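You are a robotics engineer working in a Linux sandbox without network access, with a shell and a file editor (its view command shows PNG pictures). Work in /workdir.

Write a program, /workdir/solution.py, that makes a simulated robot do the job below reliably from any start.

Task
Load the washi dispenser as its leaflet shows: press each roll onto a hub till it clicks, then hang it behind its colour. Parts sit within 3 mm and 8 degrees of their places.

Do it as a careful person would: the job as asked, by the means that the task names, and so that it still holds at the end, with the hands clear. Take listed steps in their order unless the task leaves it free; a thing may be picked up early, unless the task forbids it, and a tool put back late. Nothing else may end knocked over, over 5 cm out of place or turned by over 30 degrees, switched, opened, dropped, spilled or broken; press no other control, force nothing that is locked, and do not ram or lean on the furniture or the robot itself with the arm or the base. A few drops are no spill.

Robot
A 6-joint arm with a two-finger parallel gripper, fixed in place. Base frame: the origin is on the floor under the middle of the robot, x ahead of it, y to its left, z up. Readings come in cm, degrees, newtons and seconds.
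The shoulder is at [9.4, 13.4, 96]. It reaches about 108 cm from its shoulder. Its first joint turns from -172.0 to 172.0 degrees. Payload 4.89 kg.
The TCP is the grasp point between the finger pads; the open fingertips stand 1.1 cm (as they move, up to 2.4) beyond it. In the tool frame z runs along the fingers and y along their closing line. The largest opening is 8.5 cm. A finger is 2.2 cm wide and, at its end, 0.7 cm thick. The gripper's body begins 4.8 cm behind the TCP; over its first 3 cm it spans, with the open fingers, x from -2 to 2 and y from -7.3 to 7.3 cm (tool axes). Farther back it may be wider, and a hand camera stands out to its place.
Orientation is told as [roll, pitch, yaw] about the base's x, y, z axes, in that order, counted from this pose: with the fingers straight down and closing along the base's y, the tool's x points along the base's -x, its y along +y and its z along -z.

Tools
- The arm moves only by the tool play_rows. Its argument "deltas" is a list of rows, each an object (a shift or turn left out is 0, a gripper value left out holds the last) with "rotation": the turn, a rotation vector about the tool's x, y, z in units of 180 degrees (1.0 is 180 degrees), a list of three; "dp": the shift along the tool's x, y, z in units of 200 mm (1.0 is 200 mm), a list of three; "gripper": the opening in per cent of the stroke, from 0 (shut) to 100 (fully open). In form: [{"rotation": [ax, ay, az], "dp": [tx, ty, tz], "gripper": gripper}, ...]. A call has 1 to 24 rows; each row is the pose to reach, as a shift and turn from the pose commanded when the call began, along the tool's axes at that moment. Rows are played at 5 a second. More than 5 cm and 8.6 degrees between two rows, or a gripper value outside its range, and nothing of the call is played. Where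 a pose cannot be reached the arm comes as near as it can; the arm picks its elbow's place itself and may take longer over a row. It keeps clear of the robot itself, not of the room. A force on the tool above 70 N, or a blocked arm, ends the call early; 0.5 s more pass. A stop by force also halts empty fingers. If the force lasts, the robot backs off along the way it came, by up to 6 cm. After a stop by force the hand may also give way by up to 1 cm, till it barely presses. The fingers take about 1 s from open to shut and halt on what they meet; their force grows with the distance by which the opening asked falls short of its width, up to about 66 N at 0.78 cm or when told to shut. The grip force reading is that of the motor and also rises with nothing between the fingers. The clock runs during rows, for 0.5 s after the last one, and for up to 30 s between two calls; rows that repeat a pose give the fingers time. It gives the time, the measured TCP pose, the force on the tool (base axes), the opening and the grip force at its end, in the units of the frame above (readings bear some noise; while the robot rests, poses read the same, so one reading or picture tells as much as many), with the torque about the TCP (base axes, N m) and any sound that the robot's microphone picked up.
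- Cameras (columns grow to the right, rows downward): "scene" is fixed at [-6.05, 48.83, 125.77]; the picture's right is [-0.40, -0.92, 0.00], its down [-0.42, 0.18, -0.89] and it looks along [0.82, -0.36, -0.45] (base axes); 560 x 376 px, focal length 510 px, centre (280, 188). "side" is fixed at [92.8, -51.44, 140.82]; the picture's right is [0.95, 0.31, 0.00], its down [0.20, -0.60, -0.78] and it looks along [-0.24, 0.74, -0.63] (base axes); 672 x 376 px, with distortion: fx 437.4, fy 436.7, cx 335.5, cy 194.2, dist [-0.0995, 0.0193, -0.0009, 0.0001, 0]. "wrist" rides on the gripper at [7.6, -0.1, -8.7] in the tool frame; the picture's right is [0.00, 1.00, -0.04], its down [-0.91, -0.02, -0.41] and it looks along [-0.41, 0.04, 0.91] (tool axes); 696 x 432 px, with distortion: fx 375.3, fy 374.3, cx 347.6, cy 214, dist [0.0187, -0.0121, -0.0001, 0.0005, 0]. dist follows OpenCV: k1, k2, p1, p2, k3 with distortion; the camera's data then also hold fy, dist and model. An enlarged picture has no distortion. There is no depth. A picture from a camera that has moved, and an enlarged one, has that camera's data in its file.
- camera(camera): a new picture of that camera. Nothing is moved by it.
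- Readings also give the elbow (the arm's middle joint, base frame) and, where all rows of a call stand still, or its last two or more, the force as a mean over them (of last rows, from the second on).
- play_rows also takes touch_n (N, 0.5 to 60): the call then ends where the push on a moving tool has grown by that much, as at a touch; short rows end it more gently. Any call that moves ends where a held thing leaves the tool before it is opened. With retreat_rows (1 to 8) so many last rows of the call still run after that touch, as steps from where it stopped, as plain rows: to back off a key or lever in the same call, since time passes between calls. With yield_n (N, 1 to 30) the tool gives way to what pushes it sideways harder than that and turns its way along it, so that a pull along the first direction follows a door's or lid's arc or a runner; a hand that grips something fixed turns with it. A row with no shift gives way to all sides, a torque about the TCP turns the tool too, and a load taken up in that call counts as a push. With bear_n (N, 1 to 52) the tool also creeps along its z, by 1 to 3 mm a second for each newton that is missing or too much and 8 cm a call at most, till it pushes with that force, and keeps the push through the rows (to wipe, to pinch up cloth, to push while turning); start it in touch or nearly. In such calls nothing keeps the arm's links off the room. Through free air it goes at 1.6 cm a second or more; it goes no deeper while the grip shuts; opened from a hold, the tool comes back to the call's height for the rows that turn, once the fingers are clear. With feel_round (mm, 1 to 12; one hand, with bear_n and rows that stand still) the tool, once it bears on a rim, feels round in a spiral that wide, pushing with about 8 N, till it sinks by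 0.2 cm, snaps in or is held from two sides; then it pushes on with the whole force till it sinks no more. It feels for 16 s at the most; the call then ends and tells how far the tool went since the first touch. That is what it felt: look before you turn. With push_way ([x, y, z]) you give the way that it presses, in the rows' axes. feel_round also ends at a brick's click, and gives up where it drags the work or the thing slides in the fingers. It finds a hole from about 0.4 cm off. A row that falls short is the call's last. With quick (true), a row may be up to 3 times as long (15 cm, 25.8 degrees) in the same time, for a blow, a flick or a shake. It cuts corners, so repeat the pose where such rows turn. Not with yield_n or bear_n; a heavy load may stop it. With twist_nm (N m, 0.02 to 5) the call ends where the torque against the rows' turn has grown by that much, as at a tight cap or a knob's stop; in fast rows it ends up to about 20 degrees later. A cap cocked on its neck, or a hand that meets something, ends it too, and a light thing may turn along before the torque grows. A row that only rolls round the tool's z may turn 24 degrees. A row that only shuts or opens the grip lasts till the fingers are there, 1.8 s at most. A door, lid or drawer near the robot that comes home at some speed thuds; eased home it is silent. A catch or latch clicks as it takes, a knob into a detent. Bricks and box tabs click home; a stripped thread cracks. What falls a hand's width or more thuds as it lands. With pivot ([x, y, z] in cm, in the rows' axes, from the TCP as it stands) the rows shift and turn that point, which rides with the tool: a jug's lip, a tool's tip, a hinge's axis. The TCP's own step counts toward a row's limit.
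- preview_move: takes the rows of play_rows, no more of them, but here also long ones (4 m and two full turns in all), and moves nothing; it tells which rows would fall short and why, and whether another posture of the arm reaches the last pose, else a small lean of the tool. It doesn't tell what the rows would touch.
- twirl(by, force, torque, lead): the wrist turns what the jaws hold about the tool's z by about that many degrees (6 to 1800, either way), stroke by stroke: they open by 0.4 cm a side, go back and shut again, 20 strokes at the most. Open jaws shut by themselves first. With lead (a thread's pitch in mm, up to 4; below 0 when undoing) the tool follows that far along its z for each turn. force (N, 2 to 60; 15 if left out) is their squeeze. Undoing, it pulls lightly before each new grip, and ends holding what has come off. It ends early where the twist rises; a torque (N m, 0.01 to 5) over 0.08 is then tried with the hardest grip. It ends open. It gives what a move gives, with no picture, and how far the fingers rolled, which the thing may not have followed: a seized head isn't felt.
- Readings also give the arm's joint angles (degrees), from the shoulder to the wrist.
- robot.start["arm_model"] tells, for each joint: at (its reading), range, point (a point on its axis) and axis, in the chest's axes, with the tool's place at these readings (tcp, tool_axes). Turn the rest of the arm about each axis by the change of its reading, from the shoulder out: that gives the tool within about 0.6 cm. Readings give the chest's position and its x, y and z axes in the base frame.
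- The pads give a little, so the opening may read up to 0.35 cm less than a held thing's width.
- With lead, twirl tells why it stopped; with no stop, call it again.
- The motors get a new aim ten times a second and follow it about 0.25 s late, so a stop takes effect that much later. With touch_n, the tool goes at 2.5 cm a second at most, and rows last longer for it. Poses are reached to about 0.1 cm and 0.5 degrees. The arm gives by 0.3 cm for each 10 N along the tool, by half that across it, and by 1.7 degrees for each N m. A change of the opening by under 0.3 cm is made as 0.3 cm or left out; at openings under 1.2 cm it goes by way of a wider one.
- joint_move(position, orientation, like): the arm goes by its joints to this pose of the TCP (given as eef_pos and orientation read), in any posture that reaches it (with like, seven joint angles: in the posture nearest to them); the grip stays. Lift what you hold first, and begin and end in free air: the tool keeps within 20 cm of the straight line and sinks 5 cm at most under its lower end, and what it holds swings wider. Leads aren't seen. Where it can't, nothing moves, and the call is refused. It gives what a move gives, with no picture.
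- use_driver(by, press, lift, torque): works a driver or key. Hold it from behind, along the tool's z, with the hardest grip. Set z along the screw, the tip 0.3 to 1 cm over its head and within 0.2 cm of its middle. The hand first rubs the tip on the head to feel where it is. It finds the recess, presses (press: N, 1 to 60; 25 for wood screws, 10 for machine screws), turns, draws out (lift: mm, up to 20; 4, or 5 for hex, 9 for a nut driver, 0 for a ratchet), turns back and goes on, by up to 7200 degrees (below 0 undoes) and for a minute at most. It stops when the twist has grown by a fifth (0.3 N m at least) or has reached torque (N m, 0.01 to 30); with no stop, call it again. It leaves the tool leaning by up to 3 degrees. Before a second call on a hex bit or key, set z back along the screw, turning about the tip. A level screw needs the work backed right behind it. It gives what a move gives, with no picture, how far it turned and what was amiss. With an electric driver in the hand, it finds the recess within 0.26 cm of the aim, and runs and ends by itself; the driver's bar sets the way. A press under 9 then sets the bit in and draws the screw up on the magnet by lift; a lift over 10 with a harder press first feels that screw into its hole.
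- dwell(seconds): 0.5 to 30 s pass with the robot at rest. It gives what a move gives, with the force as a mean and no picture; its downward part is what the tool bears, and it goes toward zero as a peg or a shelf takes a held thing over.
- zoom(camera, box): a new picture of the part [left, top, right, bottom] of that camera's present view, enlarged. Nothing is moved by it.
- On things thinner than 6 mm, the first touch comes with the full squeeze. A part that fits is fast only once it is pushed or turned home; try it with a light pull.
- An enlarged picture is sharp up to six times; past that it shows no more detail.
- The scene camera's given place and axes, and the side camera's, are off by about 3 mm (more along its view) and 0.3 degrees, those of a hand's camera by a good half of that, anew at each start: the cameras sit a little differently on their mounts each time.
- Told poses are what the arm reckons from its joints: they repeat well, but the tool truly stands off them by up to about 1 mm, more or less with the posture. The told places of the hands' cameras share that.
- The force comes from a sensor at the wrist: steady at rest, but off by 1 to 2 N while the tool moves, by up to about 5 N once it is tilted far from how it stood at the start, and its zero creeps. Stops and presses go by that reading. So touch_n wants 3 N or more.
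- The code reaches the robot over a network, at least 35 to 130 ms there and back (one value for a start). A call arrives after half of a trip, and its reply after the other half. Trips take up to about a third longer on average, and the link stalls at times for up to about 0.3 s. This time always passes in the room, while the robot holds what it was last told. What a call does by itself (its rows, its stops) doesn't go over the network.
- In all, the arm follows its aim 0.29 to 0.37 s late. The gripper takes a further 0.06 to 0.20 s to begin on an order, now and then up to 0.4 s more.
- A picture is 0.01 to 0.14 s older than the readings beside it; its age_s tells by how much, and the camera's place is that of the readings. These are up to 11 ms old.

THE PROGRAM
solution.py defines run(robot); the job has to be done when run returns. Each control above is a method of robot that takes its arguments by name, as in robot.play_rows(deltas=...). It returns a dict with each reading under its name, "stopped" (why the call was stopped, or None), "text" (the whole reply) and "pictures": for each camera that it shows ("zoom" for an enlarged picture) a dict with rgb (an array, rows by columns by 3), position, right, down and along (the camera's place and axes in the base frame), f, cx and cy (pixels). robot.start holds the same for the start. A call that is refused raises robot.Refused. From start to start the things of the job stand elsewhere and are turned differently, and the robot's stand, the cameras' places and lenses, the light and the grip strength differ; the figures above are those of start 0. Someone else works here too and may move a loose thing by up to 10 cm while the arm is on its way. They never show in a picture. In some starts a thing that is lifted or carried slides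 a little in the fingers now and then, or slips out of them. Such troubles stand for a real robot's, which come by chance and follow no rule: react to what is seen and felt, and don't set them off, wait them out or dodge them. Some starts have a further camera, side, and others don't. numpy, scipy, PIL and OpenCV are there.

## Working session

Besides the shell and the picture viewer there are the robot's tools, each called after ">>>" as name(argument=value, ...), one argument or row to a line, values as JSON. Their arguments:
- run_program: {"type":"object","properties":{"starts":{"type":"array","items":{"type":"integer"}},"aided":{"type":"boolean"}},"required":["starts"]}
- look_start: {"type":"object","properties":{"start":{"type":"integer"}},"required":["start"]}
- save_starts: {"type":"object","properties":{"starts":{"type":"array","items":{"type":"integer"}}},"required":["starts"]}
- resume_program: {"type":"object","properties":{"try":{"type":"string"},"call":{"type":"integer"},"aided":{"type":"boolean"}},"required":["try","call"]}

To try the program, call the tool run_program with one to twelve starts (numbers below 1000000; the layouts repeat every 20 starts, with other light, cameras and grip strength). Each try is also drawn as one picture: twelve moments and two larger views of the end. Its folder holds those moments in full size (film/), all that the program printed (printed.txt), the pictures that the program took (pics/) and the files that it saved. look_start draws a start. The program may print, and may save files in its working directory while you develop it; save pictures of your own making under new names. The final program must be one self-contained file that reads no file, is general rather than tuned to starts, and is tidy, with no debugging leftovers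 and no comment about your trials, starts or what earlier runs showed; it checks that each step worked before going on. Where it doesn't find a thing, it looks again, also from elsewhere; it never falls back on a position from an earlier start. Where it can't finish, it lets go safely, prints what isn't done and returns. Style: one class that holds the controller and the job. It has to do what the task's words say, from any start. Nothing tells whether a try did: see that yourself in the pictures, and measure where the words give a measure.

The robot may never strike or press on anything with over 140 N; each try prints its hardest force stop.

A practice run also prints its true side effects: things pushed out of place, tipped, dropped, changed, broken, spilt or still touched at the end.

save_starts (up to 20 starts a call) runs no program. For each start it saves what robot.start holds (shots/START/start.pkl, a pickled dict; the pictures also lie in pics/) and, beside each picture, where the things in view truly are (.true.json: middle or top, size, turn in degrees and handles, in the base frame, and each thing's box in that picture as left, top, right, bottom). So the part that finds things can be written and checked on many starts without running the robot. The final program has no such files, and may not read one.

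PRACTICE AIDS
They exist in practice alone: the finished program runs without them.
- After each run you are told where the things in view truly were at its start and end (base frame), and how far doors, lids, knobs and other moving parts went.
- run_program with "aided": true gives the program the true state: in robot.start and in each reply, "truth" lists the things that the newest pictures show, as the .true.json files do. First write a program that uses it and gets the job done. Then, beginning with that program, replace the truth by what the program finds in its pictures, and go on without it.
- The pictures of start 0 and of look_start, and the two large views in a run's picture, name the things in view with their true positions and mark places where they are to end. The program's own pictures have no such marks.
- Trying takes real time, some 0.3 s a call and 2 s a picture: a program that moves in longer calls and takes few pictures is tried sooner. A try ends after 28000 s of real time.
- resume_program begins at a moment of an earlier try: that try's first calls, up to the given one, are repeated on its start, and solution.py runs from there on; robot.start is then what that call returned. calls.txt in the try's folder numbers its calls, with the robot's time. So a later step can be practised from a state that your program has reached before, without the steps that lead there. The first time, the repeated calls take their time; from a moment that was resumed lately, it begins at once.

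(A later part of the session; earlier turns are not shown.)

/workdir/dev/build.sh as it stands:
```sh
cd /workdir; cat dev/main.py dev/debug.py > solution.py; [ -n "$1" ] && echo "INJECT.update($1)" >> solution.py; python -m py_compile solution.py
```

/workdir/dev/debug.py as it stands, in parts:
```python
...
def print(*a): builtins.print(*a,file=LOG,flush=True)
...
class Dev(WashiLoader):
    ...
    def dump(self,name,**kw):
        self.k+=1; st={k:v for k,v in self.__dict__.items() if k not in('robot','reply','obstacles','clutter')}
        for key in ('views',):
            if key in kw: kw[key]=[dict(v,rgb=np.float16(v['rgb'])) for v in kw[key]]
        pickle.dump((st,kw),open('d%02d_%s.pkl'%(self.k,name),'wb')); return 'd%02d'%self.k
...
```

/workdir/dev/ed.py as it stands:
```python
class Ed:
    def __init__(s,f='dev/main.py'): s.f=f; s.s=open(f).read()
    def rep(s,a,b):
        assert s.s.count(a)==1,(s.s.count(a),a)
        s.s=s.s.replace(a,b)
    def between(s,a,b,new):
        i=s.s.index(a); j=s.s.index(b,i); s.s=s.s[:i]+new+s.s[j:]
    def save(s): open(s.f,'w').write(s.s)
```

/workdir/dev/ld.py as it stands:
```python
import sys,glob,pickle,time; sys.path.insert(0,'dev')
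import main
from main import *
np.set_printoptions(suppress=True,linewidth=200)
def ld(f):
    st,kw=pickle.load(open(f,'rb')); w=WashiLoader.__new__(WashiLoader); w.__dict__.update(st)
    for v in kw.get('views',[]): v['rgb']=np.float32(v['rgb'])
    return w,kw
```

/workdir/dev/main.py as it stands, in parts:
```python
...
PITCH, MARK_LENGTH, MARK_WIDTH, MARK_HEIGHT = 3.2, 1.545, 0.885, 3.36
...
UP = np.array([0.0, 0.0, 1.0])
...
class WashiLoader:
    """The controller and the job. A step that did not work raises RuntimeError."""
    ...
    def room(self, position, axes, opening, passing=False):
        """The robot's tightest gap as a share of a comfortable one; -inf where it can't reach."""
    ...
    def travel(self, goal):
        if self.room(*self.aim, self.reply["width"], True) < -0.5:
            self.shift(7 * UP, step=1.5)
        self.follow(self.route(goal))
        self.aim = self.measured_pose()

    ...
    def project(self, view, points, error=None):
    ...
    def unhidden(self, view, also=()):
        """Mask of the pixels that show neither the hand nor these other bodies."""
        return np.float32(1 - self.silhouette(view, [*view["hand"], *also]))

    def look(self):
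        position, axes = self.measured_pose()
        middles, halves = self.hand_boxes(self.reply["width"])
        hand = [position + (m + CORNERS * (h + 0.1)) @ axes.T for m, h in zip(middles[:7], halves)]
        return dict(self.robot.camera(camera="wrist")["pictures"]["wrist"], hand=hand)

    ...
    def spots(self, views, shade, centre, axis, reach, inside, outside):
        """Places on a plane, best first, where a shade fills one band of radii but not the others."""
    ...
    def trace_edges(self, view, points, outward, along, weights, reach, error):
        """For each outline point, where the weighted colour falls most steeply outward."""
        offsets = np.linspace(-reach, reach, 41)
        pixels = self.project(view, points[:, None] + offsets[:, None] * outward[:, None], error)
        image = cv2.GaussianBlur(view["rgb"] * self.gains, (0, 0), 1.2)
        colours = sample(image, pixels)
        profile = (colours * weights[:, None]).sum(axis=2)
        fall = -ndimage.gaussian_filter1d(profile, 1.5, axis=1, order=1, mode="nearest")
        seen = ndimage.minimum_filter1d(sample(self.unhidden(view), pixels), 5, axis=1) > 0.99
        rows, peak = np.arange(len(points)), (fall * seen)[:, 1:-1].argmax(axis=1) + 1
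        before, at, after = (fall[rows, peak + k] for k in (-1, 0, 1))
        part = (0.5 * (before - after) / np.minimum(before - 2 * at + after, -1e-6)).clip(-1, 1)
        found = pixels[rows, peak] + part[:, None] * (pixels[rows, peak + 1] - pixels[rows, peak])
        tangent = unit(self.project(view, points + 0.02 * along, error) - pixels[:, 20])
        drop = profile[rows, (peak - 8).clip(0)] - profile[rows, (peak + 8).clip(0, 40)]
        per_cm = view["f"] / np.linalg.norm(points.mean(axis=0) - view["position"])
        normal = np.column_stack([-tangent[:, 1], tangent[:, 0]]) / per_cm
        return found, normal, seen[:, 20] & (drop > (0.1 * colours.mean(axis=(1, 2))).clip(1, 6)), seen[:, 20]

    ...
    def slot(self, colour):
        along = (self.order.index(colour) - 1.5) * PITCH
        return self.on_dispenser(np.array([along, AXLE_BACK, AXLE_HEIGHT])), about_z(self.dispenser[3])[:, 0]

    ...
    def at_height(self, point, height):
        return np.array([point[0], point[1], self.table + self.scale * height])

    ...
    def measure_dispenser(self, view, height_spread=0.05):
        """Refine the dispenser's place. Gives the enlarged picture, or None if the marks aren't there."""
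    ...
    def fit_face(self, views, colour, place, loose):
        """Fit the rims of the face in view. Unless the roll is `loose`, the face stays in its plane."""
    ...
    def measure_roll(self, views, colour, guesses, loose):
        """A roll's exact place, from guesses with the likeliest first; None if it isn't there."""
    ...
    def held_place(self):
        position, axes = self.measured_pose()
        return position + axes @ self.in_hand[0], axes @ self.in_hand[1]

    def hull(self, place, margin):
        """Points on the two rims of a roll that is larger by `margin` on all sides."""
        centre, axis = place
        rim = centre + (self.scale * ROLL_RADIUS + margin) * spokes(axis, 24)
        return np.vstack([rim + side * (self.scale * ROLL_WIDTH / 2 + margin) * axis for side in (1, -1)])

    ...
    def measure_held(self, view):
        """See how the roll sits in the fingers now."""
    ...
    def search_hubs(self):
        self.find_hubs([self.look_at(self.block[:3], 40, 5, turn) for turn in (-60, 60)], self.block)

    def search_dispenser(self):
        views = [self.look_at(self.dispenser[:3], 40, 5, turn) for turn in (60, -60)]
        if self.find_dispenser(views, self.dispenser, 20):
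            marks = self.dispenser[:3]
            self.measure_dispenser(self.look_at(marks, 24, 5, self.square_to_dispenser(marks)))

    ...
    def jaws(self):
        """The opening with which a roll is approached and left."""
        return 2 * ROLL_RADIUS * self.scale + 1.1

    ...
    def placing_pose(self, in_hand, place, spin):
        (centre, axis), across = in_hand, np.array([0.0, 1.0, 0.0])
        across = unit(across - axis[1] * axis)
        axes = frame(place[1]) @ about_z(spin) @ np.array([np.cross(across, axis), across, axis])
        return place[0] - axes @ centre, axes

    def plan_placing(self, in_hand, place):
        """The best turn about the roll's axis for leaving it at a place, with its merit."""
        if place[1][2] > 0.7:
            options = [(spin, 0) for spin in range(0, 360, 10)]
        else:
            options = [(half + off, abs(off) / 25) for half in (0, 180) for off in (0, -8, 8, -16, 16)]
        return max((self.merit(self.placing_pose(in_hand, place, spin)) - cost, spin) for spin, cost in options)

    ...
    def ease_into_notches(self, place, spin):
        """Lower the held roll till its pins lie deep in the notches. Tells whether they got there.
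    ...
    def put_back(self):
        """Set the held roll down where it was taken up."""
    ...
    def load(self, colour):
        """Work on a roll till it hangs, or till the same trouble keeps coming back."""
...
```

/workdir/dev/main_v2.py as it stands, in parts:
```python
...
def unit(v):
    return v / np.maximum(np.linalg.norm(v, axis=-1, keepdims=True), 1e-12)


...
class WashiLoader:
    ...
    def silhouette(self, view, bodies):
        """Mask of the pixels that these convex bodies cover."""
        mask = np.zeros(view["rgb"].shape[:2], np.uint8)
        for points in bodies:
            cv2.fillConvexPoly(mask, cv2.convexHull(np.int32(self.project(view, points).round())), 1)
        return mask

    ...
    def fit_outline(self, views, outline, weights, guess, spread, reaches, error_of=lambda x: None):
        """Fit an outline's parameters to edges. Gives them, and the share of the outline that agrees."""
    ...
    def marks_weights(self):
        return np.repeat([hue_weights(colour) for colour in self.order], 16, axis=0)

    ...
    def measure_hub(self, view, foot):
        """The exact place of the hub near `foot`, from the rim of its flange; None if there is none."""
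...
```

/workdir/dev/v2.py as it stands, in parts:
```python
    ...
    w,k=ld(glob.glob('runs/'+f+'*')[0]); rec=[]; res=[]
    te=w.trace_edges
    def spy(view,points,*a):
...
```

View /workdir/dev/o.png

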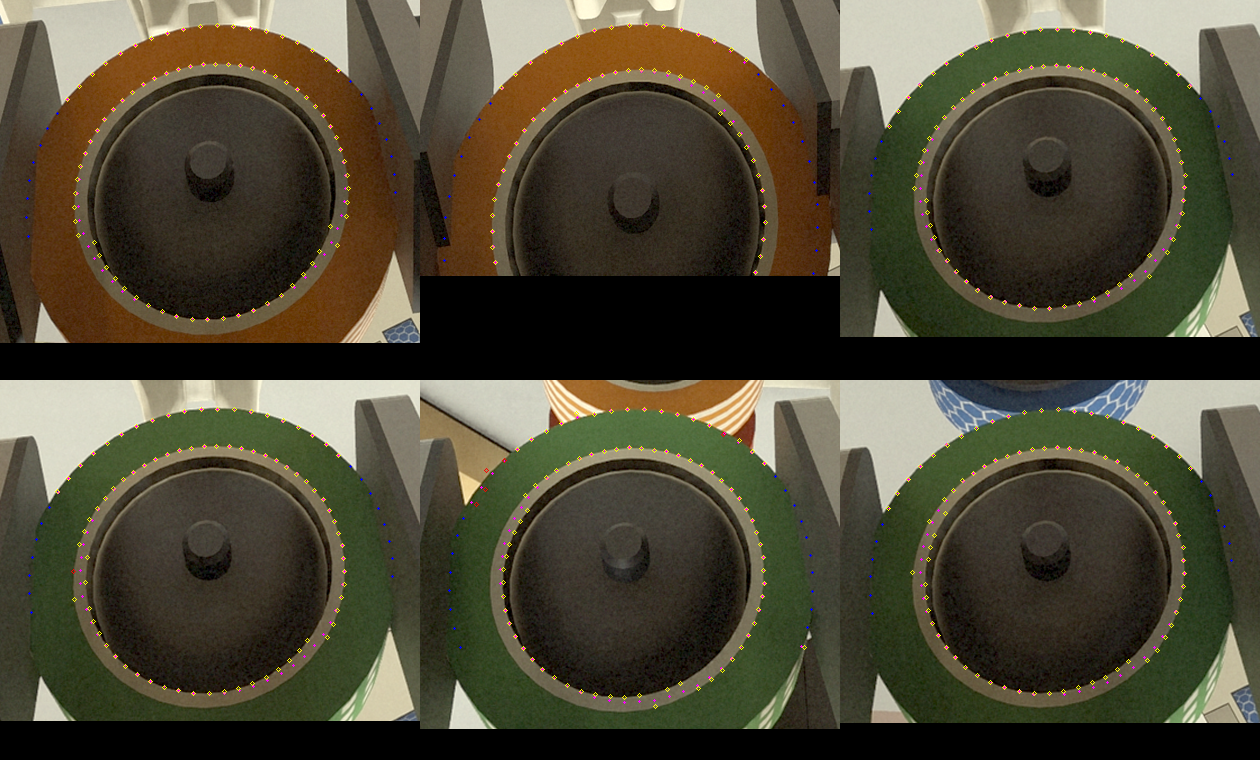

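```bash
cd /workdir && cat > dev/t13.py <<'EOF'
from ld import *
import inspect,textwrap
src=textwrap.dedent(inspect.getsource(WashiLoader.trace_edges))
def variant(prof,thr=None):
    s=src.replace('profile = (colours * weights[:, None]).sum(axis=2)','profile = '+prof)
    if thr: s=s.replace('(0.1 * colours.mean(axis=(1, 2))).clip(1, 6)',thr)
    g=dict(vars(main)); exec(s,g); return g['trace_edges']
V={'lin':WashiLoader.trace_edges,
   'k':variant('(colours * (weights[:, None]-0.08)).sum(axis=2)'),
   'log':variant('(np.log(colours+8) * weights[:, None]).sum(axis=2)','0.06'),
   'sqrt':variant('(np.sqrt(colours+2) * weights[:, None]).sum(axis=2)','0.2')}
part=int(sys.argv[1]); R={}
F=[f for f in sorted(glob.glob('runs/0*/d*_roll.pkl')) if int(f[5:8]) in (20,22,24,26)][part::2]
for f in F:
    w,k=ld(f); R[f]={'guess':k['guesses'][0],'loose':k['loose'],'colour':k['colour'],'held':w.held,'hub':k['colour'] in w.on_hub}
    for n,fn in V.items():
        WashiLoader.trace_edges=fn; res=[]
        def spy(*a):
            p,ag=WashiLoader.fit_face(w,*a); res.append((p,ag)); return p,ag
        w.fit_face=spy; P=w.measure_roll(**k); R[f][n]=next((r for r in res if r[0] is P),(None,max(r[1] for r in res)))
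pickle.dump(R,open(f'dev/t13_{part}.pkl','wb'))
EOF
cat > dev/t13b.py <<'EOF'
from ld import *
R={**pickle.load(open('dev/t13_0.pkl','rb')),**pickle.load(open('dev/t13_1.pkl','rb'))}
N=[n for n in next(iter(R.values())) if n not in('guess','loose','colour','held','hub')]
for n in N:
    a=np.array([r[n][1] for r in R.values()]); print(n,len(a),'<.6:',(a<.6).sum(),'<.8:',(a<.8).sum(),'<.9:',(a<=.9).sum(),'<.95:',(a<.95).sum(),'mean %.3f'%a.mean())
    for name,sel in (('held',lambda r:r['held']),('flat',lambda r:not r['loose'])):
        d=[np.linalg.norm(r[n][0][0]-r[N[0]][0][0]) for r in R.values() if r[n][0] and r[N[0]][1]>.95 and sel(r)]
        e=[np.linalg.norm(r[n][0][0]-r['guess'][0]) for r in R.values() if r[n][0] and sel(r)]
        print('   ',name,'vs first',np.round(np.percentile(d,[50,90,100]),3),'vs guess',np.round(np.percentile(e,[50,75,90]),3))
for f,r in sorted(R.items()):
    if min(r[n][1] for n in N)<float(sys.argv[1]): print(f[5:-9],r['colour'],'held' if r['held'] else 'loose' if r['loose'] else '','hub'*r['hub'],' '.join('%.2f/%s'%(r[n][1],r[n][0] and '%.2f'%np.linalg.norm(r[n][0][0]-r['guess'][0])) for n in N))
EOF
export OMP_NUM_THREADS=1 OPENBLAS_NUM_THREADS=1; (timeout 560 python dev/t13.py 0 & timeout 560 python dev/t13.py 1; wait); python dev/t13b.py 0.85
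```

```text
lin 459 <.6: 6 <.8: 21 <.9: 54 <.95: 89 mean 0.963
    held vs first [0. 0. 0.] vs guess [0.076 0.121 0.214]
    flat vs first [0. 0. 0.] vs guess [0.097 0.147 0.202]
k 459 <.6: 4 <.8: 19 <.9: 33 <.95: 48 mean 0.975
    held vs first [0.008 0.021 0.301] vs guess [0.07  0.118 0.211]
    flat vs first [0.001 0.004 0.016] vs guess [0.096 0.146 0.202]
log 459 <.6: 11 <.8: 153 <.9: 293 <.95: 368 mean 0.841
    held vs first [0.084 0.125 0.408] vs guess [0.145 0.2   0.302]
    flat vs first [0.021 0.029 0.049] vs guess [0.1   0.154 0.211]
sqrt 459 <.6: 7 <.8: 52 <.9: 137 <.95: 208 mean 0.921
    held vs first [0.07  0.099 0.168] vs guess [0.129 0.18  0.257]
    flat vs first [0.014 0.019 0.032] vs guess [0.097 0.151 0.205]
020_start1/d09 red   1.00/0.08 1.00/0.08 0.81/0.08 0.99/0.08
020_start1/d12 red  hub 1.00/0.05 1.00/0.05 0.83/0.04 1.00/0.04
020_start1/d14 red loose hub 0.57/None 0.62/0.04 0.46/None 0.49/None
020_start1/d15 orange   1.00/0.13 1.00/0.13 0.74/0.14 0.96/0.13
020_start1/d17 orange loose  0.94/0.03 0.94/0.03 0.60/0.04 0.78/0.02
020_start1/d18 orange   1.00/0.03 1.00/0.03 0.79/0.05 1.00/0.04
020_start1/d19 orange held  1.00/0.06 1.00/0.05 0.83/0.15 0.98/0.12
020_start1/d21 orange  hub 1.00/0.12 1.00/0.12 0.79/0.10 0.98/0.11
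020_start1/d22 orange held hub 1.00/0.12 1.00/0.11 0.79/0.20 0.88/0.18
020_start1/d26 green   1.00/0.22 1.00/0.22 0.78/0.21 0.89/0.21
020_start1/d27 green held  0.99/0.12 1.00/0.09 0.81/0.14 0.84/0.13
020_start1/d31 green loose hub 0.90/0.01 0.90/0.02 0.65/0.08 0.72/0.07
020_start1/d37 blue   1.00/0.39 1.00/0.39 0.73/0.36 0.80/0.37
020_start1/d38 blue held  0.87/0.07 1.00/0.06 0.78/0.18 0.80/0.15
020_start1/d40 blue  hub 1.00/0.06 1.00/0.06 0.76/0.08 0.96/0.07
020_start1/d41 blue held hub 0.96/0.10 1.00/0.09 0.84/0.22 0.88/0.19
020_start10/d14 red loose hub 0.71/0.04 0.71/0.04 0.70/0.04 0.74/0.04
020_start10/d15 red  hub 0.81/0.10 0.82/0.10 0.80/0.12 0.81/0.12
020_start10/d20 orange   1.00/0.16 1.00/0.16 0.75/0.14 1.00/0.15
020_start10/d23 orange loose  0.89/0.05 0.88/0.05 0.62/0.06 0.69/0.03
020_start10/d24 orange   1.00/0.04 1.00/0.04 0.74/0.03 0.96/0.03
020_start10/d25 orange held  1.00/0.05 1.00/0.05 0.84/0.14 0.91/0.13
020_start10/d32 green   1.00/0.14 1.00/0.14 0.84/0.14 1.00/0.14
020_start10/d37 green loose hub 0.72/0.06 0.74/0.06 0.77/0.05 0.77/0.04
020_start10/d38 green  hub 0.75/0.19 0.71/0.19 0.66/0.23 0.69/0.21
020_start10/d39 green held hub 0.84/0.47 0.97/0.43 0.91/0.48 0.93/0.44
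020_start10/d43 blue   1.00/0.10 1.00/0.10 0.79/0.09 0.94/0.09
020_start10/d44 blue held  0.88/0.04 0.94/0.04 0.84/0.15 0.95/0.14
020_start10/d46 blue  hub 1.00/0.08 1.00/0.08 0.80/0.10 1.00/0.09
020_start8/d11 red loose  0.98/0.00 0.95/0.00 0.62/0.05 0.79/0.04
020_start8/d12 red   1.00/0.01 1.00/0.01 0.84/0.03 1.00/0.03
020_start8/d17 red loose hub 0.62/0.04 0.62/0.05 0.62/0.21 0.62/0.13
020_start8/d19 red loose hub 0.63/0.07 0.62/0.05 0.62/0.29 0.63/0.23
020_start8/d21 red loose hub 0.65/0.06 0.62/0.06 0.61/0.27 0.62/0.17
020_start8/d23 red loose hub 0.65/0.05 0.62/0.05 0.62/0.26 0.63/0.18
020_start8/d24 orange   1.00/0.16 1.00/0.16 0.76/0.18 0.99/0.17
020_start8/d26 orange loose  1.00/0.03 1.00/0.03 0.62/0.09 0.78/0.07
020_start8/d28 orange loose hub 0.99/0.03 0.99/0.03 0.61/0.07 0.75/0.05
020_start8/d30 orange loose hub 0.94/0.04 0.96/0.04 0.61/0.06 0.76/0.05
020_start8/d32 orange loose hub 0.99/0.04 0.99/0.04 0.60/0.07 0.78/0.06
020_start8/d38 green loose hub 0.48/None 0.56/None 0.46/None 0.47/None
020_start8/d39 blue   1.00/0.13 1.00/0.13 0.78/0.16 0.97/0.15
020_start8/d40 blue held  0.83/0.03 0.93/0.02 0.84/0.16 0.77/0.13
020_start8/d43 blue held hub 0.96/0.05 1.00/0.03 0.78/0.16 0.84/0.14
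020_start8/d53 red loose hub 0.63/0.06 0.62/0.06 0.62/0.20 0.62/0.12
020_start8/d55 red loose hub 0.63/0.05 0.63/0.05 0.63/0.23 0.62/0.13
020_start8/d57 red loose hub 0.63/0.05 0.62/0.06 0.62/0.17 0.62/0.09
020_start8/d59 red loose hub 0.63/0.04 0.62/0.05 0.62/0.12 0.62/0.06
020_start8/d61 orange loose hub 0.94/0.05 0.94/0.05 0.60/0.06 0.81/0.06
020_start8/d63 orange loose hub 1.00/0.04 1.00/0.04 0.63/0.06 0.81/0.05
020_start8/d65 orange loose hub 0.92/0.03 0.90/0.02 0.61/0.05 0.79/0.05
020_start8/d67 orange loose hub 0.87/0.03 0.87/0.03 0.62/0.06 0.70/0.06
020_start9/d09 red   1.00/0.04 1.00/0.04 0.82/0.06 1.00/0.06
020_start9/d14 red loose hub 0.97/0.15 1.00/0.07 0.70/0.40 0.73/0.34
020_start9/d16 red held hub 1.00/0.13 1.00/0.14 0.73/0.05 0.93/0.09
020_start9/d20 orange   1.00/0.22 1.00/0.22 0.76/0.19 0.89/0.20
020_start9/d22 orange loose  0.95/0.03 0.96/0.04 0.64/0.12 0.72/0.01
020_start9/d23 orange   1.00/0.03 1.00/0.03 0.73/0.01 0.97/0.02
020_start9/d25 orange loose  1.00/0.08 1.00/0.08 0.65/0.08 0.81/0.10
020_start9/d26 orange   0.27/None 0.22/None 0.24/None 0.23/None
020_start9/d28 orange loose  0.91/0.10 0.91/0.09 0.57/None 0.71/0.12
020_start9/d30 orange held  1.00/0.08 1.00/0.07 0.79/0.13 0.95/0.14
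020_start9/d33 orange held hub 0.98/0.11 1.00/0.11 0.79/0.13 0.91/0.12
020_start9/d37 green   1.00/0.15 1.00/0.15 0.79/0.13 0.90/0.14
020_start9/d38 green held  0.91/0.11 1.00/0.09 0.80/0.14 0.82/0.11
020_start9/d42 green loose hub 0.77/0.02 0.75/0.05 0.50/None 0.59/None
020_start9/d44 green held hub 0.84/0.07 1.00/0.05 0.80/0.13 0.80/0.12
020_start9/d48 blue   1.00/0.13 1.00/0.14 0.76/0.12 0.94/0.12
020_start9/d49 blue held  0.94/0.06 1.00/0.06 0.79/0.16 0.80/0.14
020_start9/d52 blue held hub 1.00/0.11 1.00/0.12 0.84/0.12 0.85/0.11
022_start12/d09 red   1.00/0.13 1.00/0.13 0.78/0.15 0.97/0.14
022_start12/d13 red held hub 1.00/0.33 1.00/0.32 0.84/0.40 1.00/0.39
022_start12/d17 orange   1.00/0.21 1.00/0.21 0.71/0.23 0.80/0.22
022_start12/d18 orange held  1.00/0.05 1.00/0.05 0.79/0.13 0.84/0.11
022_start12/d20 orange  hub 1.00/0.03 1.00/0.03 0.71/0.06 0.88/0.05
022_start12/d21 orange held hub 0.98/0.02 0.98/0.02 0.80/0.11 0.80/0.09
022_start12/d25 green   1.00/0.28 1.00/0.28 0.81/0.28 1.00/0.28
022_start12/d26 green held  1.00/0.09 1.00/0.07 0.82/0.15 0.87/0.13
022_start12/d29 green held hub 0.99/0.02 0.99/0.02 0.77/0.08 0.80/0.06
022_start12/d33 blue   1.00/0.28 1.00/0.28 0.77/0.28 0.95/0.28
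022_start12/d34 blue held  0.88/0.27 0.85/0.27 0.83/0.10 0.90/0.06
022_start12/d36 blue  hub 1.00/0.15 1.00/0.14 0.81/0.16 0.98/0.16
022_start12/d37 blue held hub 0.99/0.03 1.00/0.05 0.83/0.11 0.86/0.07
022_start13/d12 red  hub 1.00/0.14 1.00/0.14 0.74/0.12 0.96/0.13
022_start13/d13 red held hub 1.00/0.13 1.00/0.13 0.87/0.21 0.81/0.21
022_start13/d17 orange   1.00/0.07 1.00/0.07 0.74/0.09 0.96/0.08
022_start13/d20 orange  hub 0.94/0.08 0.96/0.08 0.69/0.04 0.82/0.07
022_start13/d21 orange held hub 0.98/0.12 0.99/0.11 0.83/0.21 0.85/0.19
022_start13/d25 green   1.00/0.12 1.00/0.12 0.77/0.11 0.80/0.11
022_start13/d28 green  hub 0.95/0.09 1.00/0.09 0.72/0.05 0.78/0.06
022_start13/d29 green held hub 0.89/0.16 1.00/0.14 0.84/0.23 0.85/0.22
022_start13/d36 blue  hub 1.00/0.09 1.00/0.09 0.75/0.06 0.88/0.08
022_start13/d37 blue held hub 1.00/0.14 1.00/0.12 0.81/0.24 0.84/0.22
022_start15/d11 red loose hub 0.99/0.00 0.97/0.01 0.58/None 0.69/0.04
022_start15/d14 red loose hub 0.94/0.01 0.95/0.01 0.63/0.06 0.73/0.04
022_start15/d17 red loose hub 0.96/0.01 0.93/0.00 0.55/None 0.67/0.05
022_start15/d19 orange   1.00/0.20 1.00/0.20 0.80/0.19 1.00/0.19
022_start15/d26 orange held hub 0.94/0.04 0.94/0.04 0.79/0.09 0.91/0.06
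022_start15/d30 green   1.00/0.07 1.00/0.07 0.79/0.08 0.90/0.08
022_start15/d31 green held  0.88/0.02 1.00/0.01 0.73/0.09 0.76/0.08
022_start15/d33 green  hub 1.00/0.03 1.00/0.04 0.79/0.02 0.98/0.02
022_start15/d34 green held hub 0.94/0.10 1.00/0.06 0.81/0.15 0.84/0.14
022_start15/d38 blue   1.00/0.05 1.00/0.05 0.73/0.03 0.86/0.03
022_start15/d39 blue held  0.94/0.04 1.00/0.04 0.80/0.16 0.85/0.14
022_start15/d41 blue  hub 1.00/0.14 1.00/0.14 0.76/0.16 0.94/0.16
022_start15/d52 red loose hub 0.93/0.01 0.89/0.02 0.61/0.05 0.72/0.04
022_start16/d17 orange   1.00/0.10 1.00/0.10 0.83/0.10 1.00/0.10
022_start16/d33 blue   1.00/0.14 1.00/0.14 0.82/0.12 0.98/0.12
022_start16/d34 blue held  1.00/0.04 1.00/0.04 0.80/0.12 0.91/0.10
022_start18/d09 red   1.00/0.19 1.00/0.19 0.75/0.23 1.00/0.19
022_start18/d12 red  hub 1.00/0.04 1.00/0.04 0.74/0.02 0.94/0.03
022_start18/d17 orange   1.00/0.13 1.00/0.14 0.71/0.16 0.81/0.15
022_start18/d20 orange  hub 0.99/0.07 0.99/0.07 0.72/0.07 0.82/0.07
022_start18/d25 green   1.00/0.08 1.00/0.08 0.81/0.07 1.00/0.07
022_start18/d26 green held  1.00/0.04 1.00/0.04 0.83/0.10 0.87/0.09
022_start18/d33 blue   1.00/0.27 1.00/0.27 0.72/0.25 0.83/0.26
022_start18/d34 blue held  0.89/0.03 1.00/0.02 0.82/0.12 0.82/0.10
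022_start18/d36 blue  hub 1.00/0.06 1.00/0.06 0.73/0.08 0.84/0.08
022_start19/d09 red   1.00/0.05 1.00/0.05 0.81/0.04 1.00/0.05
022_start19/d12 red  hub 1.00/0.14 1.00/0.14 0.82/0.16 1.00/0.15
022_start19/d18 red loose hub 0.58/None 0.60/None 0.51/None 0.53/None
022_start19/d19 orange   1.00/0.04 1.00/0.04 0.73/0.03 1.00/0.04
022_start19/d20 orange held  1.00/0.11 1.00/0.11 0.81/0.18 0.88/0.16
022_start19/d22 orange  hub 1.00/0.21 1.00/0.21 0.72/0.22 0.95/0.21
022_start19/d23 orange held hub 1.00/0.06 0.99/0.06 0.83/0.13 0.91/0.11
022_start19/d27 green   1.00/0.07 1.00/0.07 0.82/0.06 0.98/0.06
022_start19/d30 green  hub 1.00/0.16 1.00/0.16 0.78/0.17 0.98/0.17
022_start19/d31 green held hub 0.79/0.34 0.97/0.47 0.86/0.51 0.91/0.51
022_start19/d35 blue   1.00/0.14 1.00/0.14 0.77/0.16 0.88/0.15
022_start19/d36 blue held  0.87/0.03 0.96/0.03 0.80/0.14 0.83/0.12
022_start19/d38 blue  hub 1.00/0.09 1.00/0.10 0.75/0.09 0.89/0.09
022_start19/d49 red loose hub 0.63/0.08 0.67/0.06 0.57/None 0.53/None
022_start31/d17 orange   1.00/0.15 1.00/0.15 0.79/0.14 0.98/0.15
022_start31/d35 green loose hub 0.51/None 0.68/0.08 0.58/None 0.65/0.14
022_start31/d51 blue loose hub 0.39/None 0.44/None 0.49/None 0.44/None
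024_start15/d13 red held hub 0.84/0.09 1.00/0.09 0.81/0.15 0.90/0.13
024_start15/d17 orange   1.00/0.20 1.00/0.20 0.79/0.19 1.00/0.20
024_start15/d20 orange loose  0.93/0.05 0.94/0.05 0.63/0.03 0.74/0.08
024_start15/d21 orange   1.00/0.01 1.00/0.01 0.83/0.02 1.00/0.01
024_start15/d29 green   1.00/0.11 1.00/0.11 0.78/0.13 0.96/0.12
024_start15/d30 green held  0.98/0.04 0.84/0.27 0.84/0.09 0.91/0.08
024_start15/d32 green  hub 1.00/0.11 1.00/0.12 0.78/0.14 0.99/0.12
024_start15/d33 green held hub 0.95/0.10 1.00/0.06 0.79/0.16 0.86/0.15
024_start15/d37 blue   1.00/0.04 1.00/0.04 0.76/0.02 0.89/0.02
024_start15/d38 blue held  0.99/0.05 1.00/0.05 0.80/0.11 0.85/0.10
024_start15/d40 blue  hub 1.00/0.08 1.00/0.08 0.76/0.10 0.91/0.10
024_start15/d41 blue held hub 0.99/0.07 1.00/0.07 0.84/0.17 0.84/0.15
024_start19/d17 orange   1.00/0.03 1.00/0.03 0.75/0.02 0.99/0.02
024_start19/d20 orange  hub 1.00/0.20 1.00/0.20 0.78/0.23 0.95/0.22
024_start19/d25 green   1.00/0.25 1.00/0.25 0.84/0.23 1.00/0.24
024_start19/d29 green held hub 1.00/0.21 1.00/0.20 0.81/0.24 0.94/0.23
024_start19/d33 blue   1.00/0.17 1.00/0.17 0.75/0.15 0.87/0.16
024_start19/d34 blue held  0.88/0.05 1.00/0.03 0.78/0.13 0.79/0.11
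024_start19/d36 blue  hub 1.00/0.11 1.00/0.10 0.80/0.13 0.94/0.12
024_start31/d17 orange   1.00/0.06 1.00/0.06 0.84/0.06 1.00/0.06
024_start31/d21 orange held hub 0.99/0.05 0.99/0.05 0.84/0.11 0.95/0.11
024_start42/d20 orange   1.00/0.11 1.00/0.11 0.79/0.13 0.99/0.12
024_start42/d23 orange  hub 1.00/0.06 1.00/0.06 0.78/0.07 1.00/0.07
024_start42/d32 green held hub 0.98/0.13 1.00/0.13 0.80/0.17 0.94/0.17
024_start42/d36 blue   1.00/0.10 1.00/0.10 0.76/0.12 0.85/0.12
024_start42/d37 blue held  0.90/0.08 1.00/0.09 0.76/0.09 0.82/0.06
024_start42/d39 blue  hub 1.00/0.06 1.00/0.06 0.80/0.05 1.00/0.05
024_start42/d40 blue held hub 0.95/0.15 1.00/0.14 0.80/0.24 0.88/0.22
024_start46/d09 red   1.00/0.15 1.00/0.15 0.79/0.17 0.98/0.16
024_start46/d17 orange   1.00/0.18 1.00/0.17 0.73/0.16 0.82/0.17
024_start46/d18 orange held  1.00/0.04 1.00/0.04 0.76/0.13 0.78/0.11
024_start46/d20 orange  hub 1.00/0.09 1.00/0.09 0.73/0.09 0.87/0.09
024_start46/d21 orange held hub 0.98/0.09 0.96/0.08 0.80/0.18 0.91/0.14
024_start46/d26 green held  1.00/0.07 1.00/0.05 0.84/0.16 0.90/0.14
024_start46/d28 green  hub 1.00/0.04 1.00/0.03 0.78/0.05 0.92/0.04
024_start46/d33 blue   1.00/0.19 1.00/0.20 0.72/0.17 0.80/0.18
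024_start46/d34 blue held  1.00/0.06 1.00/0.04 0.78/0.12 0.79/0.10
024_start46/d36 blue  hub 1.00/0.10 1.00/0.09 0.76/0.11 0.86/0.09
024_start48/d09 red   1.00/0.05 1.00/0.05 0.83/0.07 1.00/0.06
024_start48/d12 red  hub 1.00/0.12 1.00/0.12 0.81/0.10 1.00/0.11
024_start48/d17 orange   1.00/0.17 1.00/0.17 0.76/0.16 0.97/0.16
024_start48/d20 orange  hub 1.00/0.21 1.00/0.21 0.73/0.18 0.86/0.18
024_start48/d25 green   1.00/0.03 1.00/0.03 0.78/0.01 0.95/0.01
024_start48/d29 green held hub 0.96/0.64 0.99/0.64 0.85/0.70 0.85/0.69
024_start48/d33 blue   1.00/0.12 1.00/0.13 0.75/0.10 0.82/0.11
024_start48/d34 blue held  0.88/0.04 1.00/0.04 0.78/0.14 0.83/0.12
024_start48/d36 blue  hub 1.00/0.08 1.00/0.08 0.72/0.06 1.00/0.07
024_start48/d37 blue held hub 0.99/0.11 1.00/0.10 0.81/0.26 0.88/0.23
026_start3004/d10 red   1.00/0.19 1.00/0.19 0.78/0.21 0.88/0.20
026_start3004/d14 red loose  0.98/0.01 0.96/0.01 0.68/0.06 0.77/0.04
026_start3004/d15 red   1.00/0.02 1.00/0.02 0.73/0.03 0.81/0.03
026_start3004/d26 orange  hub 1.00/0.07 1.00/0.07 0.79/0.08 0.98/0.07
026_start3004/d34 green  hub 1.00/0.04 1.00/0.04 0.82/0.05 1.00/0.04
026_start3004/d39 blue   1.00/0.19 1.00/0.19 0.75/0.17 0.92/0.17
026_start3004/d40 blue held  1.00/0.05 1.00/0.03 0.84/0.15 0.90/0.12
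026_start3004/d42 blue  hub 1.00/0.04 1.00/0.04 0.74/0.04 0.89/0.04
026_start3010/d18 orange held  1.00/0.08 1.00/0.07 0.84/0.12 0.90/0.11
026_start3010/d33 blue   1.00/0.09 1.00/0.09 0.82/0.08 1.00/0.08
026_start3010/d36 blue  hub 1.00/0.01 1.00/0.01 0.81/0.02 1.00/0.02
026_start3011/d12 red  hub 0.97/0.30 1.00/0.29 0.72/0.25 0.75/0.30
026_start3011/d17 orange   1.00/0.16 1.00/0.16 0.79/0.17 1.00/0.16
026_start3011/d20 orange  hub 0.86/0.23 0.88/0.23 0.77/0.22 0.73/0.22
026_start3011/d21 orange held hub 0.94/0.66 0.94/0.66 0.84/0.71 0.97/0.70
026_start3011/d25 orange held hub 0.81/0.16 1.00/0.34 1.00/0.40 1.00/0.39
026_start3011/d36 orange loose hub 0.91/0.04 0.93/0.04 0.67/0.09 0.82/0.06
026_start3011/d37 orange  hub 0.84/0.14 0.85/0.14 0.70/0.14 0.77/0.14
026_start3011/d45 green  hub 0.96/0.22 1.00/0.22 0.72/0.18 0.78/0.22
026_start3011/d46 green held hub 0.84/0.08 1.00/0.17 1.00/0.24 1.00/0.24
026_start3011/d50 green held hub 0.84/0.20 1.00/0.45 0.99/0.51 1.00/0.52
026_start3011/d54 green held hub 0.76/0.17 0.99/0.28 0.89/0.34 0.97/0.34
026_start3011/d58 green held hub 0.81/0.85 1.00/1.09 1.00/1.16 1.00/1.16
026_start3011/d63 blue  hub 1.00/0.11 1.00/0.11 0.79/0.10 1.00/0.10
026_start3011/d79 green loose hub 1.00/0.01 0.96/0.01 0.76/0.04 0.81/0.03
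026_start3011/d80 green  hub 0.90/0.09 0.96/0.09 0.85/0.09 0.83/0.10
026_start3011/d81 green held hub 0.83/0.25 1.00/0.11 0.77/0.18 0.86/0.17
026_start3011/d85 green held hub 0.80/0.46 1.00/0.85 1.00/0.92 1.00/0.91
026_start3011/d92 green loose hub 1.00/0.02 0.95/0.02 0.73/0.01 0.85/0.01
026_start3011/d94 green held hub 0.83/0.18 1.00/0.16 0.99/0.23 1.00/0.23
026_start3011/d98 green held hub 0.82/0.63 1.00/0.96 1.00/1.03 1.00/1.02
026_start3012/d09 red   1.00/0.11 1.00/0.11 0.81/0.14 1.00/0.13
026_start3012/d13 red held hub 1.00/0.05 1.00/0.04 0.84/0.12 0.97/0.11
026_start3012/d17 orange   1.00/0.20 1.00/0.20 0.69/0.23 0.81/0.22
026_start3012/d18 orange held  1.00/0.06 1.00/0.06 0.88/0.14 0.83/0.12
026_start3012/d20 orange  hub 1.00/0.05 1.00/0.05 0.71/0.07 0.96/0.06
026_start3012/d21 orange held hub 0.98/0.07 0.98/0.07 0.79/0.19 0.84/0.17
026_start3012/d25 green   1.00/0.10 1.00/0.09 0.77/0.11 0.92/0.10
026_start3012/d26 green held  0.99/0.12 1.00/0.12 0.79/0.15 0.91/0.19
026_start3012/d28 green  hub 1.00/0.04 1.00/0.04 0.79/0.04 0.99/0.04
026_start3012/d29 green held hub 1.00/0.12 1.00/0.10 0.79/0.18 0.85/0.16
026_start3012/d33 blue   1.00/0.13 1.00/0.13 0.75/0.15 0.86/0.14
026_start3012/d34 blue held  0.84/0.16 0.84/0.17 0.83/0.19 0.94/0.17
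026_start3012/d36 blue  hub 1.00/0.17 1.00/0.17 0.76/0.18 0.95/0.17
026_start3013/d29 green held hub 0.96/0.08 1.00/0.07 0.83/0.14 0.85/0.14
026_start3013/d36 blue  hub 1.00/0.06 1.00/0.06 0.83/0.08 1.00/0.07
026_start3013/d37 blue held hub 0.99/0.06 1.00/0.05 0.79/0.17 0.80/0.15
026_start3014/d09 red   1.00/0.13 1.00/0.13 0.83/0.15 1.00/0.13
026_start3014/d12 red  hub 1.00/0.12 1.00/0.12 0.73/0.09 1.00/0.11
026_start3014/d17 orange   1.00/0.03 1.00/0.03 0.74/0.04 1.00/0.03
026_start3014/d20 orange  hub 1.00/0.08 1.00/0.09 0.69/0.08 1.00/0.08
026_start3014/d21 orange held hub 0.96/0.15 0.96/0.14 0.81/0.26 0.85/0.22
026_start3014/d28 green  hub 1.00/0.16 1.00/0.15 0.74/0.13 0.81/0.14
026_start3014/d38 blue   1.00/0.10 1.00/0.10 0.79/0.08 0.95/0.09
026_start3014/d39 blue held  1.00/0.03 1.00/0.03 0.84/0.10 0.78/0.10
```

```bash
cd /workdir && python - <<'EOF'
s=open('dev/t13.py').read()
a=s.index("def variant"); b=s.index("part=int")
s=s[:a]+'''def variant(k,gate,pw=1):
    s=src.replace('profile = (colours * weights[:, None]).sum(axis=2)','profile = (colours * (weights[:, None]-%f)).sum(axis=2)'%k)
    if gate: s=s.replace("    seen = nd","""    purity = (np.log(colours + 8) * weights[:, None]).sum(axis=2)
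    purity = (purity - purity.min(axis=1, keepdims=True)) / (np.ptp(purity, axis=1, keepdims=True) + 1e-6)
    fall *= ((purity / %f).clip(0, 1)**%d)[:, (np.arange(41) - round(1.4 / reach)).clip(0)]
    seen = nd"""%(gate,pw))
    g=dict(vars(main)); exec(s,g); return g['trace_edges']
V={'k':variant(0.08,0),'g':variant(0,0.6,2),'kg':variant(0.05,0.6,1),'kg2':variant(0.05,0.6,2)}
'''+s[b:]
open('dev/t13.py','w').write(s)
s=open('dev/t13b.py').read().replace("    if min(r[n][1]","    if r['held'] and min(r[n][1]")
open('dev/t13b.py','w').write(s)
EOF
export OMP_NUM_THREADS=1 OPENBLAS_NUM_THREADS=1; (timeout 560 python dev/t13.py 0 & timeout 560 python dev/t13.py 1; wait); python dev/t13b.py 0.9 | head -30
```

```text
k 459 <.6: 4 <.8: 19 <.9: 33 <.95: 48 mean 0.975
    held vs first [0. 0. 0.] vs guess [0.07  0.118 0.211]
    flat vs first [0. 0. 0.] vs guess [0.096 0.146 0.202]
g 459 <.6: 6 <.8: 19 <.9: 41 <.95: 80 mean 0.967
    held vs first [0.009 0.023 0.172] vs guess [0.076 0.118 0.214]
    flat vs first [0.002 0.004 0.016] vs guess [0.097 0.147 0.202]
kg 459 <.6: 5 <.8: 19 <.9: 27 <.95: 45 mean 0.976
    held vs first [0.002 0.005 0.171] vs guess [0.07  0.112 0.199]
    flat vs first [0.    0.002 0.005] vs guess [0.096 0.146 0.202]
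kg2 459 <.6: 4 <.8: 19 <.9: 28 <.95: 45 mean 0.976
    held vs first [0.002 0.006 0.134] vs guess [0.07  0.113 0.199]
    flat vs first [0.    0.002 0.005] vs guess [0.096 0.146 0.202]
020_start10/d33 green held  0.85/0.19 1.00/0.08 1.00/0.07 1.00/0.07
020_start10/d39 green held hub 0.97/0.43 0.84/0.47 0.89/0.45 0.89/0.45
020_start8/d40 blue held  0.93/0.02 0.83/0.03 0.93/0.02 0.93/0.02
020_start9/d44 green held hub 1.00/0.05 0.85/0.08 1.00/0.05 1.00/0.05
022_start12/d34 blue held  0.85/0.27 0.99/0.04 1.00/0.05 1.00/0.05
022_start13/d29 green held hub 1.00/0.14 0.89/0.16 0.96/0.15 0.95/0.14
022_start15/d31 green held  1.00/0.01 0.88/0.02 1.00/0.01 1.00/0.01
022_start15/d54 red held hub 1.00/0.06 0.88/0.06 1.00/0.06 1.00/0.06
022_start17/d34 blue held  1.00/0.06 0.88/0.05 1.00/0.06 1.00/0.06
022_start18/d34 blue held  1.00/0.02 0.89/0.03 1.00/0.02 1.00/0.02
022_start19/d36 blue held  0.96/0.03 0.88/0.02 1.00/0.03 1.00/0.03
022_start31/d26 green held  0.86/0.15 1.00/0.08 1.00/0.07 1.00/0.07
022_start31/d37 green held hub 0.96/0.08 0.85/0.22 0.84/0.21 0.84/0.21
024_start15/d13 red held hub 1.00/0.09 0.84/0.09 0.99/0.09 0.99/0.09
024_start15/d30 green held  0.84/0.27 0.98/0.04 1.00/0.02 1.00/0.02
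024_start31/d26 green held  0.86/0.19 1.00/0.06 1.00/0.05 1.00/0.05
024_start31/d34 green held hub 0.91/0.06 0.88/0.35 0.94/0.05 0.94/0.06
024_start48/d26 green held  0.86/0.22 1.00/0.05 1.00/0.04 1.00/0.03
```

```bash
cd /workdir; python dev/t13b.py 0.9 | tail -n +31 | head -16; grep -n "purity" dev/main.py
```

```text
026_start3011/d50 green held hub 1.00/0.45 0.85/0.47 1.00/0.45 1.00/0.45
026_start3011/d58 green held hub 1.00/1.09 0.88/1.13 1.00/1.10 1.00/1.10
026_start3011/d81 green held hub 1.00/0.11 0.88/0.11 1.00/0.11 1.00/0.11
026_start3011/d85 green held hub 1.00/0.85 0.87/0.87 1.00/0.85 1.00/0.85
026_start3012/d34 blue held  0.84/0.17 0.99/0.09 1.00/0.08 1.00/0.08
78:    """The shades to try for a roll: only its purity tells orange from wood."""
```

```bash
cd /workdir && cat > /tmp/e.py <<'EOF'
import sys; sys.path.insert(0,'dev')
from ed import Ed
e=Ed()
e.rep('''        """For each outline point, where the weighted colour falls most steeply outward."""
''','''        """For each outline point, where the weighted colour falls most steeply outward.

        Only a fall from the full colour counts, so that the far edge of a tinted card core doesn't.
        """
''')
e.rep('''        profile = (colours * weights[:, None]).sum(axis=2)
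        fall = -ndimage.gaussian_filter1d(profile, 1.5, axis=1, order=1, mode="nearest")
''','''        profile = (colours * (weights[:, None] - 0.07)).sum(axis=2)
        purity = (np.log(colours + 8) * weights[:, None]).sum(axis=2)
        purity = (purity - purity.min(axis=1, keepdims=True)) / (np.ptp(purity, axis=1, keepdims=True) + 1e-6)
        full_inside = (purity / 0.6).clip(0, 1)[:, (np.arange(41) - round(1.4 / reach)).clip(0)]
        fall = -full_inside * ndimage.gaussian_filter1d(profile, 1.5, axis=1, order=1, mode="nearest")
''')
e.rep('''self.hull(self.held_place(), 0.6))''','''self.hull(self.held_place(), 1.0))''')
e.rep('''        if exact is None:
            raise''','''        if exact is None:
            self.search_hubs()
            raise''')
e.between('''        side = 1 if self.plan_placing(self.in_hand, (centre, axis))[0] > 0.4''','''        if not self.ease_into_notches(place, spin):''','''        for side, height in itertools.product((1, -1), (0, CAUGHT)):
            merit, spin = self.plan_placing(self.in_hand, (centre + height * UP, side * axis))
            if merit > 0.3:
                break
        else:
            self.put_back()
            raise RuntimeError("no room to hang the roll as it is held")
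        self.travel(self.placing_pose(self.in_hand, (centre + 6.5 * UP, side * axis), spin))
        view = self.look()
        self.measure_held(view)
        if self.measure_dispenser(view) is None:
            self.search_dispenser()
            raise RuntimeError("the dispenser isn't where it was")
        centre, axis = self.slot(colour)
        place = centre, side * axis
        if self.merit(self.placing_pose(self.in_hand, (centre + CAUGHT * UP, side * axis), spin)) < 0.1:
            raise RuntimeError("the roll has shifted in the fingers")
''')
e.rep('''            if height < (0.8 if brushed else 0.3) or push[2] > 4:
''','''            cramped = self.room(position + (height - 0.28) * UP, axes, self.jaws()) < 0.3
            if height < (CAUGHT if brushed or cramped else 0.3) or push[2] > 4:
''')
e.rep('''        return height < 0.8
''','''        return height < CAUGHT
''')
e.rep('''HUES = {''','''CAUGHT = 0.8  # up to this far over its place, the notches already hold a hub's pins
HUES = {''')
e.rep('''                if failed:
                    self.search_hubs()''','''                if failed and not self.held:
                    self.search_hubs()''')
e.save()
EOF
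python /tmp/e.py; cat > /tmp/t.py <<'EOF'
import sys; sys.path.insert(0,'dev')
from ld import *
w,k=ld(glob.glob('runs/026_start3004/d02*')[0]); v=k['views'][0]
c=w.at_height(k['near'],MARK_HEIGHT); print(np.round(w.dispenser,2),w.scale,len(w.boards))
for col in HUES: print(col,[(round(float(s),2),np.round(p[:2],1).tolist()) for s,p in w.spots([v],col,c,UP,18,(0,.5),[(1.1,1.6)])[:3]])
print(np.round(w.boards,0).tolist()); print(w.unhidden(v,w.boards).mean(), np.round(v['position']))
print([np.round(w.project(v,b)).tolist() for b in w.boards])
EOF
python /tmp/t.py
```

```text
[ 33.17 -55.76  76.69 -40.94] 0.9898717542848736 2
red []
orange []
green []
blue []
[[[60.0, -71.0, 73.0], [50.0, -27.0, 73.0], [76.0, -68.0, 102.0], [67.0, -23.0, 102.0]], [[61.0, 36.0, 73.0], [68.0, -9.0, 73.0], [75.0, 38.0, 100.0], [83.0, -6.0, 100.0]]]
0.0 [ 22. -59. 102.]
[[[653.0, 467.0], [1044.0, -144.0], [2233.0, 1702.0], [37330.0, -5527.0]], [[2781.0, -1883.0], [1508.0, -272.0], [-7433.0, 4945.0], [24472.0, -4574.0]]]
```

```bash
cd /workdir && cat > /tmp/e.py <<'EOF'
import sys; sys.path.insert(0,'dev')
from ed import Ed
e=Ed()
e.between('''    def unhidden(self, view, also=()):''','''    def look(self):''','''    def unhidden(self, view, boards=()):
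        """Mask of the pixels that show neither the hand nor these boards."""
        ahead = [points[unit(points - view["position"]) @ view["along"] > 0.5] for points in boards]
        return np.float32(1 - self.silhouette(view, [*view["hand"], *filter(len, ahead)]))

''')
e.rep("self.boards.append(board)","self.boards.append(face)")
e.rep("# corners of the leaflets","# points on the face of each leaflet")
e.save()
EOF
python /tmp/e.py
cat > dev/t14.py <<'EOF'
from ld import *
import main_v2
new=WashiLoader.trace_edges; old=main_v2.WashiLoader.trace_edges
H=[];C=[];D=[]
for r in sorted(glob.glob('runs/0*')):
    if int(r[5:8]) not in (22,24,26): continue
    for f in glob.glob(r+'/d*_hub.pkl'):
        w,k=ld(f); o=[]
        for fn in (old,new): WashiLoader.trace_edges=fn; o.append(w.measure_hub(k['views'][0],k['foot']))
        H.append(np.linalg.norm(o[0]-o[1]) if o[0] is not None and o[1] is not None else 9)
    for f in glob.glob(r+'/d*_calib.pkl'):
        w,k=ld(f); o=[]
        for fn in (old,new):
            WashiLoader.trace_edges=fn
            o.append(w.fit_outline(k['views'],w.marks_outline,w.marks_weights(),np.concatenate([w.dispenser,[w.scale],np.zeros(6)]),np.array([2,2,2,10,.05,.1,.1,.25,.1,.1,.1]),(.8,.5,.3,.15,.15),lambda x:x[5:]))
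        C.append([np.linalg.norm(o[0][0][:3]-o[1][0][:3]),o[0][1],o[1][1]])
    for f in sorted(glob.glob(r+'/d*_disp.pkl'))[7:]:
        w,k=ld(f); o=[]
        for fn in (old,new):
            WashiLoader.trace_edges=fn
            o.append(w.fit_outline(k['views'],w.marks_outline,w.marks_weights(),np.append(k['before'],w.scale),np.array([1,1,.05,10,1e-5]),(.8,.4,.15)))
        D.append([np.linalg.norm(o[0][0][:3]-o[1][0][:3]),o[0][1],o[1][1]])
print('hub',np.round(np.percentile(H,[50,90,100]),3)); print('calib',np.round(np.percentile(C,[0,50,100],axis=0),3).T.tolist()); print('disp',np.round(np.percentile(D,[1,5,50,99],axis=0),3).T.tolist())
EOF
timeout 500 python dev/t14.py; sh dev/build.sh
```

```text
hub [0.001 0.001 9.   ]
calib [[0.0, 0.002, 0.004], [0.94, 1.0, 1.0], [0.942, 1.0, 1.0]]
disp [[0.0, 0.0, 0.002, 0.01], [0.984, 1.0, 1.0, 1.0], [1.0, 1.0, 1.0, 1.0]]
```

```bash
cd /workdir && cat > /tmp/t.py <<'EOF'
import sys; sys.path.insert(0,'dev')
from ld import *
for f in sorted(glob.glob('runs/02[246]*/d*_hub.pkl')):
    w,k=ld(f)
    if w.measure_hub(k['views'][0],k['foot']) is None: print(f)
EOF
python /tmp/t.py; grep -h -B1 -A1 "hub isn't" runs/02[246]*/log.txt | cut -c1-120
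```

```text
runs/022_start13/d35_hub.pkl
```

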